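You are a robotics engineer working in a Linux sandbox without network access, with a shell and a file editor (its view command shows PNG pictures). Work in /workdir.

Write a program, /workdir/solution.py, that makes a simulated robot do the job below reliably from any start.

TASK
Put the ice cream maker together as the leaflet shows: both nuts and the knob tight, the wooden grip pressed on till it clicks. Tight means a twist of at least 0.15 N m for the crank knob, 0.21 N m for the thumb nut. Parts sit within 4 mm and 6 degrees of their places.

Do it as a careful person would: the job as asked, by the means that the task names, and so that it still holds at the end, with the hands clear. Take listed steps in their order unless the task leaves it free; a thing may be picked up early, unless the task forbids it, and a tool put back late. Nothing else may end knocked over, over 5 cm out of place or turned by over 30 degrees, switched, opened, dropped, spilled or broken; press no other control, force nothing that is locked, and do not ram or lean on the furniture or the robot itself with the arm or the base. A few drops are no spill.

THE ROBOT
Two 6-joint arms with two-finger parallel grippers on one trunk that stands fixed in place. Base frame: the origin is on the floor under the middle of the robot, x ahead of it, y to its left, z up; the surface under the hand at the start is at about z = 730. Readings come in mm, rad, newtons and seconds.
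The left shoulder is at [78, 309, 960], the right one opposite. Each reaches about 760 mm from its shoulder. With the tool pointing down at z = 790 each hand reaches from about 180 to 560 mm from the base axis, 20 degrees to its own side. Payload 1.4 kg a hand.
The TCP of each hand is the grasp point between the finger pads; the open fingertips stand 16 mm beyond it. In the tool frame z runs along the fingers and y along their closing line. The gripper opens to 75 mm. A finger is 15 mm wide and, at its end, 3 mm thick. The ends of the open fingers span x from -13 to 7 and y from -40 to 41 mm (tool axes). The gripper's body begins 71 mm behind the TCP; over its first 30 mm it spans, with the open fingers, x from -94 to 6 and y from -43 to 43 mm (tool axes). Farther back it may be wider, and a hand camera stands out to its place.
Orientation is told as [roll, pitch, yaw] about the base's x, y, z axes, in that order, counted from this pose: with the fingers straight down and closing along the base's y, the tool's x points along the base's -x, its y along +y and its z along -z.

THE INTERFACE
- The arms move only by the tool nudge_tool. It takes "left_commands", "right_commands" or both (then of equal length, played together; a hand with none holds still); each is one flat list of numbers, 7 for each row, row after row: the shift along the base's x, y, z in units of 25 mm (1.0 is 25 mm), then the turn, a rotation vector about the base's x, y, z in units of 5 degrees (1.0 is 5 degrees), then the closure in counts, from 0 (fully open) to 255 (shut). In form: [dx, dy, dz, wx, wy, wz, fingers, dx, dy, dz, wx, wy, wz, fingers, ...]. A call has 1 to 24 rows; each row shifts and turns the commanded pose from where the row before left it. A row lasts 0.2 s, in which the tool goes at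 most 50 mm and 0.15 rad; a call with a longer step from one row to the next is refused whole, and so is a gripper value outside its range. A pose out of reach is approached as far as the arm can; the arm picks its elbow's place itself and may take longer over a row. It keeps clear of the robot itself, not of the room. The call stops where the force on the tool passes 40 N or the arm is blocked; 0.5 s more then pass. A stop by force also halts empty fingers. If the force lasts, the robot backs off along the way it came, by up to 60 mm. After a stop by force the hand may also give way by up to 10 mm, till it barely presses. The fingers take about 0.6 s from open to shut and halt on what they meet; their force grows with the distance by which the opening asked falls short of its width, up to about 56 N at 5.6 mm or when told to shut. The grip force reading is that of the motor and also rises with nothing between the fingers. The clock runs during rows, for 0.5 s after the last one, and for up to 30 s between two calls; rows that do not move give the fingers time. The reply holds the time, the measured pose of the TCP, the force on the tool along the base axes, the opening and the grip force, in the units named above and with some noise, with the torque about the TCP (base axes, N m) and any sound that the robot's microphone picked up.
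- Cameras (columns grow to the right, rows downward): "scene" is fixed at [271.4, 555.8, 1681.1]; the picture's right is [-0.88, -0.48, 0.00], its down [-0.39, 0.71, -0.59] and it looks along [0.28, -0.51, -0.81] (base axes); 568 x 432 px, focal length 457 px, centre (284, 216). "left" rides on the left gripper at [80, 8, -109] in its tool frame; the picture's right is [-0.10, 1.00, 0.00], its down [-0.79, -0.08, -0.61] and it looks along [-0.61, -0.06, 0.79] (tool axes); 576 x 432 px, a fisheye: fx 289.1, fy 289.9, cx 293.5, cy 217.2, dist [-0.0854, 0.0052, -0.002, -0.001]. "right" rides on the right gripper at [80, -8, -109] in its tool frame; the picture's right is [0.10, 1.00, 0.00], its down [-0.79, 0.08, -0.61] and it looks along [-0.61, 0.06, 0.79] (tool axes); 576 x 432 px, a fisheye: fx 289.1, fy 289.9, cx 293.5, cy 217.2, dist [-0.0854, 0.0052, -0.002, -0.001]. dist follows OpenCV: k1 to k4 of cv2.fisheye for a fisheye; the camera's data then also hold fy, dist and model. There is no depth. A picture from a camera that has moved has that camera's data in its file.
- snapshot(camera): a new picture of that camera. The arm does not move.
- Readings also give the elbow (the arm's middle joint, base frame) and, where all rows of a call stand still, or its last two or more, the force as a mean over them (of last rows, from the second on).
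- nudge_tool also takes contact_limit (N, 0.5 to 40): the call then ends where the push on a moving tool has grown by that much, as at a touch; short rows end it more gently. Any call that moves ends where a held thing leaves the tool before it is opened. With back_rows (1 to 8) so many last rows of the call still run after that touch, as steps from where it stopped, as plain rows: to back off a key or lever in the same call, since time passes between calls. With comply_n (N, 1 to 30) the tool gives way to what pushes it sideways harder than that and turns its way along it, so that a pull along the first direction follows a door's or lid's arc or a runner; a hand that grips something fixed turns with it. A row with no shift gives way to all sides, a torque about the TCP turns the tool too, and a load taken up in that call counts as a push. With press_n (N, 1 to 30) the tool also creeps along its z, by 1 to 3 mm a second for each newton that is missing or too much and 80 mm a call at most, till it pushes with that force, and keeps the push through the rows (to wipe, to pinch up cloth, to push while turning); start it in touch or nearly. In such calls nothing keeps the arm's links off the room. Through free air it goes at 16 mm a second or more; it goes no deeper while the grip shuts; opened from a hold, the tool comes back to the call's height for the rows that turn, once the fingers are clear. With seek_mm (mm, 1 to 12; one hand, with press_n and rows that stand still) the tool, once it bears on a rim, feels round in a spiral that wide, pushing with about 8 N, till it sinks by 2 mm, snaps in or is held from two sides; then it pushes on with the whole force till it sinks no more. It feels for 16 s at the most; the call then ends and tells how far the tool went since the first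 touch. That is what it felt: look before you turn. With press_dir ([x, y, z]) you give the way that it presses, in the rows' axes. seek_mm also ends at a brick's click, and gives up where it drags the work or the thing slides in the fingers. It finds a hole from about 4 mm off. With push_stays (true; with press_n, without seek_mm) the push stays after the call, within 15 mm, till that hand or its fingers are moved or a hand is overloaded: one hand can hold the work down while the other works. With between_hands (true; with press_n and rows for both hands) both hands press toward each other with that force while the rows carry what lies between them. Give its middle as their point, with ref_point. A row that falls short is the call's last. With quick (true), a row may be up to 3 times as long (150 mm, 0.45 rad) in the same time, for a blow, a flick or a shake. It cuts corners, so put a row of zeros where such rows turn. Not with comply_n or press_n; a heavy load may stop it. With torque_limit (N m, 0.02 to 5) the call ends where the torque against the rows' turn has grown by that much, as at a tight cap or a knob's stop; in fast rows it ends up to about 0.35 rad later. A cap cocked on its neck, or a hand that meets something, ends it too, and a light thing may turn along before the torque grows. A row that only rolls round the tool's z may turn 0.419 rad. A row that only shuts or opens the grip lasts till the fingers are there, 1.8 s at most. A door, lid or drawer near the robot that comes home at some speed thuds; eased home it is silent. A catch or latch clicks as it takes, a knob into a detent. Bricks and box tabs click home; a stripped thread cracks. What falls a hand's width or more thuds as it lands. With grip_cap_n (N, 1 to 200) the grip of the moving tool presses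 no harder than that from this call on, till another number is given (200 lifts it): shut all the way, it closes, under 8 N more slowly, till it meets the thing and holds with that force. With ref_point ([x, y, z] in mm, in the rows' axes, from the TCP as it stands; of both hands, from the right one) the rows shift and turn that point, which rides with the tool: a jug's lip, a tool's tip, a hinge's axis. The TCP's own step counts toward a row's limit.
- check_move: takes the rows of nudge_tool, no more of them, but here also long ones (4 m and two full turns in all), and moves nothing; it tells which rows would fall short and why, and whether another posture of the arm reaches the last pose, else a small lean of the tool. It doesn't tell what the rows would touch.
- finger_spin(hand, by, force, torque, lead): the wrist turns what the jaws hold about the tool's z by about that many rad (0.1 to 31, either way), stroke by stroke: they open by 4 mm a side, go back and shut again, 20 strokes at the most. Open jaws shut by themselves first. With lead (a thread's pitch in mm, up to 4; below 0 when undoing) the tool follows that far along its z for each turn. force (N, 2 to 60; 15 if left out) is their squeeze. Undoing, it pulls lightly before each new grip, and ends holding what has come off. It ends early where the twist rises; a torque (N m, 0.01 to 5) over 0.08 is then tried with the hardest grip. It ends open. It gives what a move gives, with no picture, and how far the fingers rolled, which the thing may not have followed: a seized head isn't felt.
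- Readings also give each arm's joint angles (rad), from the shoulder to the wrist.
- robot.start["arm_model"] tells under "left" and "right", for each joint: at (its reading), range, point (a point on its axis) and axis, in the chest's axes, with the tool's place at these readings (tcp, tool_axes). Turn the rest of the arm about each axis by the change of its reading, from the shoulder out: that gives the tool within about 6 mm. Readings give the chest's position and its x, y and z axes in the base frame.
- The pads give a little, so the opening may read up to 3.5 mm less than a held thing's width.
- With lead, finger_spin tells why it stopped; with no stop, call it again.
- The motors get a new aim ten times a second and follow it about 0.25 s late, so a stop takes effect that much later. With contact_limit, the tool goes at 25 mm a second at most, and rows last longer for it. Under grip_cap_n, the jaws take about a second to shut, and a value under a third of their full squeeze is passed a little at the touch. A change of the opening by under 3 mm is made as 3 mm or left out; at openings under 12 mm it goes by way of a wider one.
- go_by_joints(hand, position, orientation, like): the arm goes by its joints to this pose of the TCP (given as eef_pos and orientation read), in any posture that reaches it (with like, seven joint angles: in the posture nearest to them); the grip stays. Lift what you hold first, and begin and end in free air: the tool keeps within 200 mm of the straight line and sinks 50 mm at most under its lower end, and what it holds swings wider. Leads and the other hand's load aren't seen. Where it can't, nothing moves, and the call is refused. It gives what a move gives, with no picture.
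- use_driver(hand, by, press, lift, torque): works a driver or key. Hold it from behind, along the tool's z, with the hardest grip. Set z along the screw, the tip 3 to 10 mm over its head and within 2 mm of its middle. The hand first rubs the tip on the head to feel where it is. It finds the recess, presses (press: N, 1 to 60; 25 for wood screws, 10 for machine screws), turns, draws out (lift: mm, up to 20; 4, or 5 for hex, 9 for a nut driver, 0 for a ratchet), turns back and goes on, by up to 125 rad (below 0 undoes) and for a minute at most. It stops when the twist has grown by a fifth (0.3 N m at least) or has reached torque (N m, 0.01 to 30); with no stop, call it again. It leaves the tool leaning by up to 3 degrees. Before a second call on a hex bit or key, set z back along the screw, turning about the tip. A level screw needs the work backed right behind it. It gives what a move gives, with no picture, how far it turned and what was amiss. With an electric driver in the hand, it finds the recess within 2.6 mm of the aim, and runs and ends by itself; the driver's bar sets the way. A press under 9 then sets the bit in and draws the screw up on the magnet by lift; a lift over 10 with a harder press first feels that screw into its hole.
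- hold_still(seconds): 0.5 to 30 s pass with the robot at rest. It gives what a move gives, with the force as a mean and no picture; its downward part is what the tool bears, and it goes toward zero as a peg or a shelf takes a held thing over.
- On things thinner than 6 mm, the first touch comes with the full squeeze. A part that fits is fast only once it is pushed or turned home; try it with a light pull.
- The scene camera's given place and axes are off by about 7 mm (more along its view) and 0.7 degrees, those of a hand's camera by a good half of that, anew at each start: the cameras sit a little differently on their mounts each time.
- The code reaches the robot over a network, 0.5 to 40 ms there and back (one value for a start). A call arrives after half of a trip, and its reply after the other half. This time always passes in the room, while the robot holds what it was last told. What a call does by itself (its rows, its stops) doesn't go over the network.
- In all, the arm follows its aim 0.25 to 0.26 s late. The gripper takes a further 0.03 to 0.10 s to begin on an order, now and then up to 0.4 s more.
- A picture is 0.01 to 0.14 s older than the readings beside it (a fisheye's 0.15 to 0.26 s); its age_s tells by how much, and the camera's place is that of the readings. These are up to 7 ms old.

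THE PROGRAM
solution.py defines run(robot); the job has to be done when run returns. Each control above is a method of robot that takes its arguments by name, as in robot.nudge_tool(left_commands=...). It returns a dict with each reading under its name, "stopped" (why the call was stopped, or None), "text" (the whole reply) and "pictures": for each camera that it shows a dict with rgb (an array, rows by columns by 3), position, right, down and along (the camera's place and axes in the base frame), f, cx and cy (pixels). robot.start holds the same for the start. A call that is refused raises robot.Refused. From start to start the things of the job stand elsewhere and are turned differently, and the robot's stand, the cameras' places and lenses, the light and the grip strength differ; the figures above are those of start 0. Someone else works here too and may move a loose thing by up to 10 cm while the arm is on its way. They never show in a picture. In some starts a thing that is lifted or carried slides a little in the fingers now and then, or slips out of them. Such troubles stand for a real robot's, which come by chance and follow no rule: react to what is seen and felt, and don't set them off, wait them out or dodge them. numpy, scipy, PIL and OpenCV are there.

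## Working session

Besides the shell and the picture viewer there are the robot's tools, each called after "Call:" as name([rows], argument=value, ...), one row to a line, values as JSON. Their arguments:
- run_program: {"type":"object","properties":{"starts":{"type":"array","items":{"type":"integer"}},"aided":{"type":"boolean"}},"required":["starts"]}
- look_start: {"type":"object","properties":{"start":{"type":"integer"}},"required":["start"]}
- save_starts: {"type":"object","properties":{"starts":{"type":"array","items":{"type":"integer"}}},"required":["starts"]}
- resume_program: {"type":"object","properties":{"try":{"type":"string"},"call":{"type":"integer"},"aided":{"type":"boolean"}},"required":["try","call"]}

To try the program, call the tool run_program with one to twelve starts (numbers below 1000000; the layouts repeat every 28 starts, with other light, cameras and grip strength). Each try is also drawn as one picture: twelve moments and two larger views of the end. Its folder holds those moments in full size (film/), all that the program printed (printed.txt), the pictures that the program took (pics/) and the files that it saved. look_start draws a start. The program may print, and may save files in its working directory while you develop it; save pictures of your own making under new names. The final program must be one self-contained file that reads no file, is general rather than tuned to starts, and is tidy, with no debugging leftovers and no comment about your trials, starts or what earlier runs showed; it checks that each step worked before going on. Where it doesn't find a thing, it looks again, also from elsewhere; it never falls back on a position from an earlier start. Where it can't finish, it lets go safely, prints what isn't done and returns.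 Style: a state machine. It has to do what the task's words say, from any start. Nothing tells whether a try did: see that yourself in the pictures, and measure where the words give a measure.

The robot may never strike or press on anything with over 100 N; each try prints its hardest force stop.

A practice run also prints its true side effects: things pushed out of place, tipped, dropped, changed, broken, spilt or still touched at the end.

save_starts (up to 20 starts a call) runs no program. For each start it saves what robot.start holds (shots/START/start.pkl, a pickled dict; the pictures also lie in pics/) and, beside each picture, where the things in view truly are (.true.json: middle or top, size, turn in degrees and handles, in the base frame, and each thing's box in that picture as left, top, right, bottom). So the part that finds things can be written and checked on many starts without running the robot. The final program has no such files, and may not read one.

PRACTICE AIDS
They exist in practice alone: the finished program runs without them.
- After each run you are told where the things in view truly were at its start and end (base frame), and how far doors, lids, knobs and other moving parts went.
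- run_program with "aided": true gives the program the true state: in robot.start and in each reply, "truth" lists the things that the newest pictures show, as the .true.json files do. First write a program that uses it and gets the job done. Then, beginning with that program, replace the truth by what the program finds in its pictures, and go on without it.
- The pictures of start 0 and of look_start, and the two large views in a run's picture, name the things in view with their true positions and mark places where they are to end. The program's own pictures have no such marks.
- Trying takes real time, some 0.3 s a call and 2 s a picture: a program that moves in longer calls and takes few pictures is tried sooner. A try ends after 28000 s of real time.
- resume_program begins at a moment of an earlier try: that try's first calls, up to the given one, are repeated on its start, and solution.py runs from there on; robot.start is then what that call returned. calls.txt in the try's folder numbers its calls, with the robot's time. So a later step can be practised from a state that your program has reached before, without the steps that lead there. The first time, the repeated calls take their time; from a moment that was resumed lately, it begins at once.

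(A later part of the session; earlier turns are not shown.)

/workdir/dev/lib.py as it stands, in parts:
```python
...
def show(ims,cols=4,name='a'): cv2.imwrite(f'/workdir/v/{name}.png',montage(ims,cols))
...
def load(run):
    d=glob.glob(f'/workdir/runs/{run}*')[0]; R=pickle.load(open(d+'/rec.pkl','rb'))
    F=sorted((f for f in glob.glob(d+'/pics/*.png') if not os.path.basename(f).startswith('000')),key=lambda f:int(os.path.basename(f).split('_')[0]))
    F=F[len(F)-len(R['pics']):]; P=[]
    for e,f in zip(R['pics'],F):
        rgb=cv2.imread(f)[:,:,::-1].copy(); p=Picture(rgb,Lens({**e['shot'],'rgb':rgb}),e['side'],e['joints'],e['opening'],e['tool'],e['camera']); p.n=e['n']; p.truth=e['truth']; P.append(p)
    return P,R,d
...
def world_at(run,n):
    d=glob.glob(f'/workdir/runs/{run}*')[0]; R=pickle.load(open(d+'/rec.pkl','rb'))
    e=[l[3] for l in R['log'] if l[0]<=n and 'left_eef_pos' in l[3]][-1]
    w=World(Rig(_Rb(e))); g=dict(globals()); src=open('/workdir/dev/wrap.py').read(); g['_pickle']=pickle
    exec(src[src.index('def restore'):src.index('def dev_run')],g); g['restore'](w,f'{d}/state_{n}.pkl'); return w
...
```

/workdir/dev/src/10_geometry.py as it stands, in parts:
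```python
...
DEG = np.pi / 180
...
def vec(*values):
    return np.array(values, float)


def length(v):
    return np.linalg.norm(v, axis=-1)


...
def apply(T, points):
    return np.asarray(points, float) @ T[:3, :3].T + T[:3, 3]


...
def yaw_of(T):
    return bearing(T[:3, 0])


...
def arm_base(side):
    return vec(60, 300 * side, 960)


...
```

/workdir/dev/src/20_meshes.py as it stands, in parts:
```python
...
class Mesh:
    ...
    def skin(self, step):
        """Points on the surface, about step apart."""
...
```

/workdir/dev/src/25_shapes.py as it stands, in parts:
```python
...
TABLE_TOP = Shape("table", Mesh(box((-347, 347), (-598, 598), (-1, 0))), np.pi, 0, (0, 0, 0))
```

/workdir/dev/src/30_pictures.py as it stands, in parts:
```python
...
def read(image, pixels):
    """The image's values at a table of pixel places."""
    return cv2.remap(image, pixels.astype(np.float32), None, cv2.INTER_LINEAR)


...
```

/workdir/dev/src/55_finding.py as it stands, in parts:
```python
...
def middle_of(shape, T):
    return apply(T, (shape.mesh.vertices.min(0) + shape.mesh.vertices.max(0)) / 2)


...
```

Call:
run_program(starts=[0,2,3,5,7,8,9,12,13,14,15,16], aided=true)

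```text
start 0: the program ran to its end; ended at 85 s after 65 calls; force stops 0; side effects: none; picture: runs/029_start0/film.png
truly, at the start (base frame, mm): wooden tub middle [705.0, 93.0, 830.0], turned -177.0 degrees; cream can middle [479.0, 166.0, 802.0], turned -29.0 degrees; dasher middle [763.0, 300.0, 842.0], turned 144.0 degrees; can lid middle [457.0, 338.0, 744.0], turned 45.0 degrees; top frame middle [622.0, -325.0, 744.0], turned -126.0 degrees; white bushing middle [374.0, 75.0, 734.0], turned -45.0 degrees; crank middle [443.0, -212.0, 748.0], turned -79.0 degrees; thumb nut middle [441.0, 50.0, 737.0], turned 52.0 degrees; thumb nut middle [503.0, -407.0, 737.0], turned 172.0 degrees; crank knob middle [339.0, -199.0, 739.0], turned -111.0 degrees; wooden grip middle [462.0, -54.0, 742.0], turned 128.0 degrees
truly, at the end (base frame, mm): wooden tub middle [705.0, 93.0, 830.0], turned -177.0 degrees; cream can middle [479.0, 166.0, 802.0], turned -29.0 degrees; dasher middle [763.0, 300.0, 842.0], turned 144.0 degrees; can lid middle [457.0, 338.0, 744.0], turned 45.0 degrees; top frame middle [622.0, -325.0, 744.0], turned -126.0 degrees; white bushing middle [374.0, 75.0, 734.0], turned -45.0 degrees; crank middle [443.0, -212.0, 748.0], turned -79.0 degrees; thumb nut middle [441.0, 50.0, 737.0], turned 52.0 degrees; thumb nut middle [503.0, -407.0, 737.0], turned 172.0 degrees; crank knob middle [339.0, -199.0, 739.0], turned -111.0 degrees; wooden grip middle [462.0, -54.0, 742.0], turned 128.0 degrees
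calls 65 pics 20 wall 106 cpu 13 sim 85

start 2: the program ran to its end; ended at 87 s after 65 calls; force stops 0; side effects: none; picture: runs/029_start2/film.png
truly, at the start (base frame, mm): wooden tub middle [537.0, 237.0, 830.0], turned 100.0 degrees; cream can middle [319.0, 215.0, 802.0], turned -81.0 degrees; dasher middle [551.0, 471.0, 842.0], turned 153.0 degrees; can lid middle [316.0, 394.0, 744.0], turned -65.0 degrees; top frame middle [535.0, -184.0, 744.0], turned -96.0 degrees; white bushing middle [557.0, 38.0, 734.0], turned -13.0 degrees; crank middle [617.0, -175.0, 748.0], turned 62.0 degrees; thumb nut middle [306.0, 48.0, 737.0], turned -93.0 degrees; thumb nut middle [321.0, -227.0, 737.0], turned -152.0 degrees; crank knob middle [362.0, 8.0, 739.0], turned -100.0 degrees; wooden grip middle [439.0, -49.0, 742.0], turned 104.0 degrees
truly, at the end (base frame, mm): wooden tub middle [537.0, 237.0, 830.0], turned 100.0 degrees; cream can middle [319.0, 215.0, 802.0], turned -81.0 degrees; dasher middle [551.0, 471.0, 842.0], turned 153.0 degrees; can lid middle [316.0, 394.0, 744.0], turned -65.0 degrees; top frame middle [535.0, -184.0, 744.0], turned -96.0 degrees; crank middle [617.0, -175.0, 748.0], turned 62.0 degrees; thumb nut middle [306.0, 48.0, 737.0], turned -93.0 degrees; thumb nut middle [321.0, -227.0, 737.0], turned -152.0 degrees; crank knob middle [362.0, 8.0, 739.0], turned -100.0 degrees; wooden grip middle [439.0, -49.0, 742.0], turned 104.0 degrees
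calls 65 pics 20 wall 122 cpu 15 sim 87

start 3: the program ran to its end; ended at 87 s after 65 calls; force stops 0; side effects: none; picture: runs/029_start3/film.png
truly, at the start (base frame, mm): wooden tub middle [628.0, 211.0, 830.0], turned -158.0 degrees; cream can middle [343.0, 174.0, 802.0], turned -5.0 degrees; dasher middle [619.0, 456.0, 842.0], turned 20.0 degrees; can lid middle [370.0, 385.0, 744.0], turned -14.0 degrees; top frame middle [513.0, -241.0, 744.0], turned 97.0 degrees; white bushing middle [326.0, -115.0, 734.0], turned 37.0 degrees; crank middle [348.0, 52.0, 748.0], turned 69.0 degrees; thumb nut middle [418.0, -207.0, 737.0], turned 68.0 degrees; thumb nut middle [442.0, -22.0, 737.0], turned -72.0 degrees; crank knob middle [288.0, 55.0, 739.0], turned 99.0 degrees; wooden grip middle [423.0, -320.0, 742.0], turned -4.0 degrees
truly, at the end (base frame, mm): wooden tub middle [628.0, 211.0, 830.0], turned -158.0 degrees; cream can middle [343.0, 174.0, 802.0], turned -5.0 degrees; dasher middle [619.0, 456.0, 842.0], turned 20.0 degrees; can lid middle [370.0, 385.0, 744.0], turned -14.0 degrees; top frame middle [513.0, -241.0, 744.0], turned 97.0 degrees; white bushing middle [326.0, -115.0, 734.0], turned 37.0 degrees; thumb nut middle [418.0, -207.0, 737.0], turned 68.0 degrees; thumb nut middle [442.0, -22.0, 737.0], turned -72.0 degrees; crank knob middle [288.0, 55.0, 739.0], turned 99.0 degrees; wooden grip middle [423.0, -320.0, 742.0], turned -4.0 degrees
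calls 65 pics 20 wall 114 cpu 13 sim 87

start 5: the program ran to its end; ended at 85 s after 65 calls; force stops 0; side effects: none; picture: runs/029_start5/film.png
truly, at the start (base frame, mm): wooden tub middle [529.0, 177.0, 830.0], turned 107.0 degrees; cream can middle [310.0, 203.0, 802.0], turned 17.0 degrees; dasher middle [428.0, 406.0, 842.0], turned -169.0 degrees; can lid middle [283.0, 436.0, 744.0], turned -74.0 degrees; top frame middle [434.0, -390.0, 744.0], turned 171.0 degrees; white bushing middle [259.0, 84.0, 734.0], turned 89.0 degrees; crank middle [325.0, -195.0, 748.0], turned -119.0 degrees; thumb nut middle [518.0, -72.0, 737.0], turned 43.0 degrees; thumb nut middle [465.0, -319.0, 737.0], turned -6.0 degrees; crank knob middle [367.0, -14.0, 739.0], turned -49.0 degrees; wooden grip middle [304.0, -290.0, 742.0], turned -30.0 degrees
truly, at the end (base frame, mm): wooden tub middle [529.0, 177.0, 830.0], turned 107.0 degrees; cream can middle [310.0, 203.0, 802.0], turned 17.0 degrees; dasher middle [428.0, 406.0, 842.0], turned -169.0 degrees; can lid middle [283.0, 436.0, 744.0], turned -74.0 degrees; top frame middle [434.0, -390.0, 744.0], turned 171.0 degrees; white bushing middle [259.0, 84.0, 734.0], turned 89.0 degrees; crank middle [325.0, -195.0, 748.0], turned -119.0 degrees; thumb nut middle [518.0, -72.0, 737.0], turned 43.0 degrees; thumb nut middle [465.0, -319.0, 737.0], turned -6.0 degrees; crank knob middle [367.0, -14.0, 739.0], turned -49.0 degrees; wooden grip middle [304.0, -290.0, 742.0], turned -30.0 degrees
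calls 65 pics 20 wall 110 cpu 13 sim 85

start 7: the program ran to its end; ended at 87 s after 65 calls; force stops 0; side effects: none; picture: runs/029_start7/film.png
truly, at the start (base frame, mm): wooden tub middle [626.0, 126.0, 830.0], turned -22.0 degrees; cream can middle [376.0, 177.0, 802.0], turned 29.0 degrees; dasher middle [576.0, 382.0, 842.0], turned -106.0 degrees; can lid middle [356.0, 401.0, 744.0], turned -97.0 degrees; top frame middle [577.0, -197.0, 744.0], turned 89.0 degrees; white bushing middle [393.0, 58.0, 734.0], turned 79.0 degrees; crank middle [422.0, -369.0, 748.0], turned -152.0 degrees; thumb nut middle [352.0, -127.0, 737.0], turned 126.0 degrees; thumb nut middle [543.0, -369.0, 737.0], turned -167.0 degrees; crank knob middle [438.0, -303.0, 739.0], turned 46.0 degrees; wooden grip middle [445.0, -158.0, 742.0], turned -143.0 degrees
truly, at the end (base frame, mm): wooden tub middle [626.0, 126.0, 830.0], turned -22.0 degrees; cream can middle [376.0, 177.0, 802.0], turned 29.0 degrees; dasher middle [576.0, 382.0, 842.0], turned -106.0 degrees; can lid middle [356.0, 401.0, 744.0], turned -97.0 degrees; top frame middle [577.0, -197.0, 744.0], turned 89.0 degrees; white bushing middle [393.0, 58.0, 734.0], turned 79.0 degrees; crank middle [422.0, -369.0, 748.0], turned -152.0 degrees; thumb nut middle [352.0, -127.0, 737.0], turned 126.0 degrees; thumb nut middle [543.0, -369.0, 737.0], turned -167.0 degrees; crank knob middle [438.0, -303.0, 739.0], turned 46.0 degrees; wooden grip middle [445.0, -158.0, 742.0], turned -143.0 degrees
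calls 65 pics 20 wall 128 cpu 15 sim 87

start 8: the program ran to its end; ended at 90 s after 65 calls; force stops 0; side effects: none; picture: runs/029_start8/film.png
truly, at the start (base frame, mm): wooden tub middle [566.0, 175.0, 830.0], turned 120.0 degrees; cream can middle [332.0, 144.0, 802.0], turned 136.0 degrees; dasher middle [558.0, 486.0, 842.0], turned -38.0 degrees; can lid middle [308.0, 324.0, 744.0], turned 113.0 degrees; top frame middle [414.0, -377.0, 744.0], turned -180.0 degrees; white bushing middle [299.0, -120.0, 734.0], turned -14.0 degrees; crank middle [527.0, -141.0, 748.0], turned 86.0 degrees; thumb nut middle [273.0, -247.0, 737.0], turned -151.0 degrees; thumb nut middle [475.0, -61.0, 737.0], turned 85.0 degrees; crank knob middle [266.0, -68.0, 739.0], turned 66.0 degrees; wooden grip middle [360.0, -316.0, 742.0], turned -2.0 degrees
truly, at the end (base frame, mm): wooden tub middle [566.0, 175.0, 830.0], turned 120.0 degrees; cream can middle [332.0, 144.0, 802.0], turned 136.0 degrees; dasher middle [558.0, 486.0, 842.0], turned -38.0 degrees; can lid middle [308.0, 324.0, 744.0], turned 113.0 degrees; top frame middle [414.0, -377.0, 744.0], turned -180.0 degrees; white bushing middle [299.0, -120.0, 734.0], turned -14.0 degrees; crank middle [527.0, -141.0, 748.0], turned 86.0 degrees; thumb nut middle [273.0, -247.0, 737.0], turned -151.0 degrees; thumb nut middle [475.0, -61.0, 737.0], turned 85.0 degrees; crank knob middle [266.0, -68.0, 739.0], turned 66.0 degrees; wooden grip middle [360.0, -316.0, 742.0], turned -2.0 degrees
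calls 65 pics 20 wall 126 cpu 16 sim 90

start 9: the program ran to its end; ended at 89 s after 65 calls; force stops 0; side effects: none; picture: runs/029_start9/film.png
truly, at the start (base frame, mm): wooden tub middle [574.0, 305.0, 830.0], turned 32.0 degrees; cream can middle [247.0, 144.0, 802.0], turned 98.0 degrees; dasher middle [452.0, 563.0, 842.0], turned 127.0 degrees; can lid middle [281.0, 494.0, 744.0], turned 41.0 degrees; top frame middle [424.0, 1.0, 744.0], turned 75.0 degrees; white bushing middle [359.0, 184.0, 734.0], turned -31.0 degrees; crank middle [354.0, 276.0, 748.0], turned -27.0 degrees; thumb nut middle [252.0, -247.0, 737.0], turned 117.0 degrees; thumb nut middle [342.0, -172.0, 737.0], turned -70.0 degrees; crank knob middle [237.0, 26.0, 739.0], turned 70.0 degrees; wooden grip middle [420.0, -207.0, 742.0], turned -48.0 degrees; leaflet middle [655.0, -102.0, 863.0], turned -102.0 degrees
truly, at the end (base frame, mm): wooden tub middle [574.0, 305.0, 830.0], turned 32.0 degrees; cream can middle [247.0, 144.0, 802.0], turned 98.0 degrees; dasher middle [452.0, 563.0, 842.0], turned 127.0 degrees; can lid middle [281.0, 494.0, 744.0], turned 41.0 degrees; top frame middle [424.0, 1.0, 744.0], turned 75.0 degrees; white bushing middle [359.0, 184.0, 734.0], turned -31.0 degrees; crank middle [354.0, 276.0, 748.0], turned -27.0 degrees; thumb nut middle [252.0, -247.0, 737.0], turned 117.0 degrees; thumb nut middle [342.0, -172.0, 737.0], turned -70.0 degrees; wooden grip middle [420.0, -207.0, 742.0], turned -48.0 degrees
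calls 65 pics 20 wall 122 cpu 15 sim 89

start 12: the program ran to its end; ended at 89 s after 65 calls; force stops 0; side effects: none; picture: runs/029_start12/film.png
truly, at the start (base frame, mm): wooden tub middle [675.0, 102.0, 830.0], turned 34.0 degrees; cream can middle [421.0, 232.0, 802.0], turned 102.0 degrees; dasher middle [562.0, 339.0, 842.0], turned -173.0 degrees; can lid middle [401.0, 371.0, 744.0], turned -82.0 degrees; top frame middle [637.0, -252.0, 744.0], turned -99.0 degrees; white bushing middle [448.0, -280.0, 734.0], turned 124.0 degrees; crank middle [389.0, -18.0, 748.0], turned -56.0 degrees; thumb nut middle [445.0, -419.0, 737.0], turned -70.0 degrees; thumb nut middle [392.0, -99.0, 737.0], turned 117.0 degrees; crank knob middle [534.0, -371.0, 739.0], turned 143.0 degrees; wooden grip middle [491.0, -183.0, 742.0], turned -122.0 degrees
truly, at the end (base frame, mm): wooden tub middle [675.0, 102.0, 830.0], turned 34.0 degrees; cream can middle [421.0, 232.0, 802.0], turned 102.0 degrees; dasher middle [562.0, 339.0, 842.0], turned -173.0 degrees; can lid middle [401.0, 371.0, 744.0], turned -82.0 degrees; top frame middle [637.0, -252.0, 744.0], turned -99.0 degrees; white bushing middle [448.0, -280.0, 734.0], turned 124.0 degrees; crank middle [389.0, -18.0, 748.0], turned -56.0 degrees; thumb nut middle [445.0, -419.0, 737.0], turned -70.0 degrees; thumb nut middle [392.0, -99.0, 737.0], turned 117.0 degrees; crank knob middle [534.0, -371.0, 739.0], turned 143.0 degrees; wooden grip middle [491.0, -183.0, 742.0], turned -122.0 degrees
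calls 65 pics 20 wall 126 cpu 15 sim 89

start 13: the program ran to its end; ended at 87 s after 65 calls; force stops 0; side effects: none; picture: runs/029_start13/film.png
truly, at the start (base frame, mm): wooden tub middle [534.0, 132.0, 830.0], turned 1.0 degrees; cream can middle [314.0, 214.0, 802.0], turned 86.0 degrees; dasher middle [469.0, 330.0, 842.0], turned 36.0 degrees; can lid middle [307.0, 474.0, 744.0], turned 27.0 degrees; top frame middle [477.0, -143.0, 744.0], turned -89.0 degrees; white bushing middle [412.0, -130.0, 734.0], turned 61.0 degrees; crank middle [385.0, -219.0, 748.0], turned 168.0 degrees; thumb nut middle [630.0, -29.0, 737.0], turned -19.0 degrees; thumb nut middle [339.0, 105.0, 737.0], turned 14.0 degrees; crank knob middle [598.0, -127.0, 739.0], turned 43.0 degrees; wooden grip middle [372.0, -68.0, 742.0], turned -26.0 degrees
truly, at the end (base frame, mm): wooden tub middle [534.0, 132.0, 830.0], turned 1.0 degrees; cream can middle [314.0, 214.0, 802.0], turned 86.0 degrees; dasher middle [469.0, 330.0, 842.0], turned 36.0 degrees; can lid middle [307.0, 474.0, 744.0], turned 27.0 degrees; top frame middle [477.0, -143.0, 744.0], turned -89.0 degrees; white bushing middle [412.0, -130.0, 734.0], turned 61.0 degrees; crank middle [385.0, -219.0, 748.0], turned 168.0 degrees; thumb nut middle [630.0, -29.0, 737.0], turned -19.0 degrees; thumb nut middle [339.0, 105.0, 737.0], turned 14.0 degrees; crank knob middle [598.0, -127.0, 739.0], turned 43.0 degrees; wooden grip middle [372.0, -68.0, 742.0], turned -26.0 degrees
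calls 65 pics 20 wall 123 cpu 15 sim 87

start 14: the program ran to its end; ended at 91 s after 65 calls; force stops 0; side effects: none; picture: runs/029_start14/film.png
truly, at the start (base frame, mm): wooden tub middle [447.0, 20.0, 830.0], turned 149.0 degrees; cream can middle [725.0, -137.0, 802.0], turned 62.0 degrees; dasher middle [794.0, 299.0, 842.0], turned -47.0 degrees; can lid middle [676.0, 167.0, 744.0], turned 133.0 degrees; top frame middle [288.0, -419.0, 744.0], turned -139.0 degrees; white bushing middle [427.0, -209.0, 734.0], turned 142.0 degrees; crank middle [279.0, -245.0, 748.0], turned 134.0 degrees; thumb nut middle [292.0, -164.0, 737.0], turned 119.0 degrees; thumb nut middle [334.0, -98.0, 737.0], turned 74.0 degrees; crank knob middle [179.0, -75.0, 739.0], turned 128.0 degrees; wooden grip middle [369.0, -184.0, 742.0], turned -148.0 degrees; leaflet middle [534.0, -470.0, 863.0], turned -129.0 degrees
truly, at the end (base frame, mm): wooden tub middle [447.0, 20.0, 830.0], turned 149.0 degrees; cream can middle [725.0, -137.0, 802.0], turned 62.0 degrees; dasher middle [794.0, 299.0, 842.0], turned -47.0 degrees; can lid middle [676.0, 167.0, 744.0], turned 133.0 degrees; top frame middle [288.0, -419.0, 744.0], turned -139.0 degrees; white bushing middle [427.0, -209.0, 734.0], turned 142.0 degrees; crank middle [279.0, -245.0, 748.0], turned 134.0 degrees; thumb nut middle [292.0, -164.0, 737.0], turned 119.0 degrees; thumb nut middle [334.0, -98.0, 737.0], turned 74.0 degrees; crank knob middle [179.0, -75.0, 739.0], turned 128.0 degrees; wooden grip middle [369.0, -184.0, 742.0], turned -148.0 degrees; leaflet middle [534.0, -470.0, 863.0], turned -129.0 degrees
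calls 65 pics 20 wall 140 cpu 19 sim 91

start 15: the program ran to its end; ended at 86 s after 65 calls; force stops 0; side effects: none; picture: runs/029_start15/film.png
truly, at the start (base frame, mm): wooden tub middle [594.0, 185.0, 830.0], turned 122.0 degrees; cream can middle [315.0, 274.0, 802.0], turned 100.0 degrees; dasher middle [456.0, 472.0, 842.0], turned -109.0 degrees; can lid middle [318.0, 503.0, 744.0], turned 101.0 degrees; top frame middle [408.0, -252.0, 744.0], turned -107.0 degrees; white bushing middle [597.0, -10.0, 734.0], turned -31.0 degrees; crank middle [315.0, -31.0, 748.0], turned 14.0 degrees; thumb nut middle [399.0, 58.0, 737.0], turned -178.0 degrees; thumb nut middle [487.0, -57.0, 737.0], turned -174.0 degrees; crank knob middle [374.0, 170.0, 739.0], turned 56.0 degrees; wooden grip middle [602.0, -104.0, 742.0], turned 87.0 degrees
truly, at the end (base frame, mm): wooden tub middle [594.0, 185.0, 830.0], turned 122.0 degrees; cream can middle [315.0, 274.0, 802.0], turned 100.0 degrees; dasher middle [456.0, 472.0, 842.0], turned -109.0 degrees; can lid middle [318.0, 503.0, 744.0], turned 101.0 degrees; top frame middle [408.0, -252.0, 744.0], turned -107.0 degrees; white bushing middle [597.0, -10.0, 734.0], turned -31.0 degrees; crank middle [315.0, -31.0, 748.0], turned 14.0 degrees; thumb nut middle [399.0, 58.0, 737.0], turned -178.0 degrees; thumb nut middle [487.0, -57.0, 737.0], turned -174.0 degrees; crank knob middle [374.0, 170.0, 739.0], turned 56.0 degrees; wooden grip middle [602.0, -104.0, 742.0], turned 87.0 degrees
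calls 65 pics 20 wall 108 cpu 13 sim 86

start 16: the program ran to its end; ended at 87 s after 65 calls; force stops 0; side effects: none; picture: runs/029_start16/film.png
truly, at the start (base frame, mm): wooden tub middle [617.0, 43.0, 830.0], turned 90.0 degrees; cream can middle [299.0, 194.0, 802.0], turned -127.0 degrees; dasher middle [511.0, 239.0, 842.0], turned 165.0 degrees; can lid middle [339.0, 365.0, 744.0], turned -72.0 degrees; top frame middle [512.0, -238.0, 744.0], turned 107.0 degrees; white bushing middle [427.0, 36.0, 734.0], turned 112.0 degrees; crank middle [332.0, -375.0, 748.0], turned -22.0 degrees; thumb nut middle [410.0, -89.0, 737.0], turned 56.0 degrees; thumb nut middle [419.0, -194.0, 737.0], turned -45.0 degrees; crank knob middle [257.0, -158.0, 739.0], turned 124.0 degrees; wooden grip middle [329.0, -129.0, 742.0], turned -63.0 degrees
truly, at the end (base frame, mm): wooden tub middle [617.0, 43.0, 830.0], turned 90.0 degrees; cream can middle [299.0, 194.0, 802.0], turned -127.0 degrees; dasher middle [511.0, 239.0, 842.0], turned 165.0 degrees; can lid middle [339.0, 365.0, 744.0], turned -72.0 degrees; top frame middle [512.0, -238.0, 744.0], turned 107.0 degrees; white bushing middle [427.0, 36.0, 734.0], turned 112.0 degrees; crank middle [332.0, -375.0, 748.0], turned -22.0 degrees; thumb nut middle [410.0, -89.0, 737.0], turned 56.0 degrees; thumb nut middle [419.0, -194.0, 737.0], turned -45.0 degrees; crank knob middle [257.0, -158.0, 739.0], turned 124.0 degrees; wooden grip middle [329.0, -129.0, 742.0], turned -63.0 degrees
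calls 65 pics 20 wall 119 cpu 14 sim 87
```

```bash
cd /workdir; cat >> dev/lib.py <<'E'
TRUE_NAME={'wooden tub':'tub','cream can':'can','dasher':'dasher','can lid':'lid','top frame':'top frame','thumb nut':'thumb nut','white bushing':'bushing','crank':'crank','crank knob':'knob','wooden grip':'wooden grip'}
def truths(s):
    th={}
    for k in (s%28,s%28+28):
        for f in glob.glob(f'/workdir/shots/{k}/pics/000_*.true.json'):
            for t in json.load(open(f))['things']:
                if not any(o['name']==t['name'] and length(vec(*o['centre'])-t['centre'])<15 for o in th.values()): th[len(th)]=t
    return list(th.values())
def topview(w,extra=(),scale=0.5,label=''):
    im=np.full((int(900*scale),int(1500*scale),3),255,np.uint8); px=lambda P:np.int32(np.c_[(850-P[:,1])*scale,(900-P[:,0])*scale])
    cv2.polylines(im,[px(apply(w.table,TABLE_TOP.mesh.vertices[4:8]))],True,(150,150,150))
    for p in w.parts:
        for u in px(p.skin[::3]): cv2.circle(im,tuple(u),0,(200,80,0))
    for u in px(w.clutter): cv2.circle(im,tuple(u),1,(0,160,0))
    for s in (1,-1):
        for r in (5,340,488): cv2.circle(im,tuple(px(arm_base(s)[None])[0]),int(r*scale),(200,200,200))
    for shape,T in extra:
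        for u in px(apply(T,shape.mesh.skin(4))[::3]): cv2.circle(im,tuple(u),0,(0,0,255))
    cv2.putText(im,label,(3,14),0,0.5,(0,0,0),1); return im
E
cat > dev/t.py <<'E'
exec(open('/workdir/dev/lib.py').read())
ims=[]
for s in [0, 2, 3, 5, 7, 8, 9, 12, 13, 14, 15, 16]:
    w=world_at(f'029_start{s}/',65); th=[t for t in truths(s) if t['name'] in TRUE_NAME]; e=[]
    for p in w.parts:
        c=middle_of(p.shape,p.pose); e.append(min((c[:2]-t['centre'][:2] for t in th if TRUE_NAME[t['name']]==p.shape.name),key=length))
    print(s,len(w.parts),length(np.array(e)).round(),w.table[:2,3].round(),round(yaw_of(w.table)/DEG),len(w.clutter)); ims.append(topview(w,label=str(s),scale=0.4))
show(ims,3)
E
python3 dev/t.py
```

```text
Traceback (most recent call last):
  File "/workdir/dev/t.py", line 4, in <module>
    w=world_at(f'029_start{s}/',65); th=[t for t in truths(s) if t['name'] in TRUE_NAME]; e=[]
  File "<string>", line 126, in world_at
FileNotFoundError: [Errno 2] No such file or directory: '/workdir/runs/029_start0/film/rec.pkl'
```

View /workdir/v/a.png

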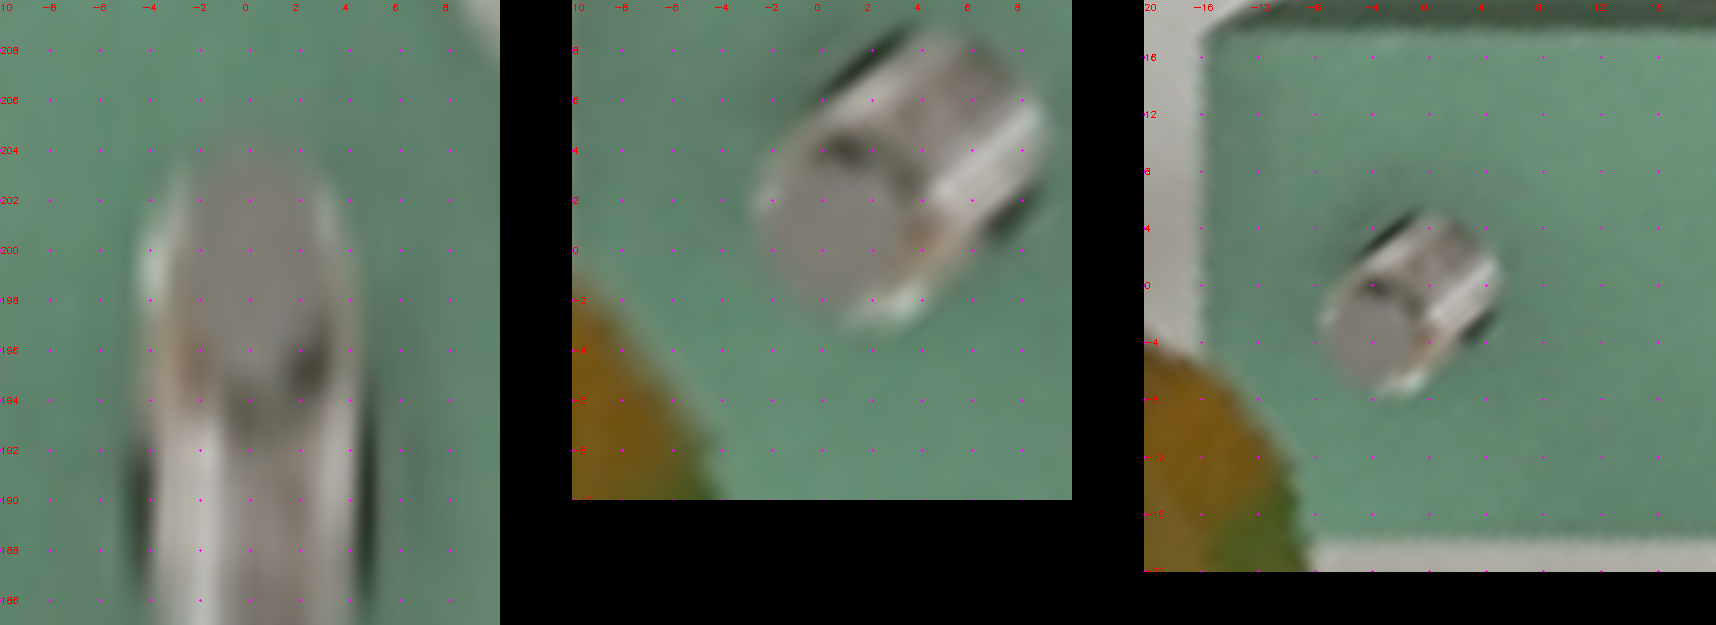

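```bash
cd /workdir; sed -i "s|glob.glob(f'/workdir/runs/{run}\*')\[0\]|sorted(glob.glob(f'/workdir/runs/{run}*'),key=len)[0]|g" dev/lib.py; sed -i "s|029_start{s}/|029_start{s}|" dev/t.py; python3 dev/t.py
```

```text
0 11 [ 7.  5.  8.  5. 10.  8. 11.  6.  8.  8.  8.] [649.  45.] -1 193
2 11 [23. 16. 29. 22. 18. 11. 12. 20. 22. 13. 15.] [594. 169.] 2 187
3 11 [15.  7. 15.  8. 17. 15. 12. 12.  9.  8. 18.] [601. 136.] 178 188
5 11 [34. 26. 38. 35. 28. 28. 28. 19. 19. 21. 20.] [495. 124.] 3 200
7 11 [ 8.  8.  9.  8.  9.  9. 10.  9. 11.  9.  9.] [597.  50.] 0 209
8 11 [4. 4. 4. 3. 7. 5. 6. 5. 6. 4. 7.] [552.  95.] 0 239
9 11 [10.  5. 11.  9.  6.  5.  3.  6.  7.  4.  5.] [513. 242.] -1 249
12 11 [15. 10. 12.  9. 18. 15. 19. 16. 13. 19. 15.] [646.  36.] -1 175
13 11 [7. 7. 8. 9. 5. 6. 6. 5. 4. 6. 5.] [549. 152.] 0 216
14 11 [17. 23. 18. 18. 24. 19. 19. 21. 21. 17. 21.] [ 587. -122.] 134 261
15 11 [16. 15. 19. 19.  9. 12. 13. 14. 11. 13. 13.] [544. 159.] 1 215
16 11 [12.  6.  8.  3. 17. 15. 13. 10. 18. 13. 14.] [546.  38.] 179 182
```

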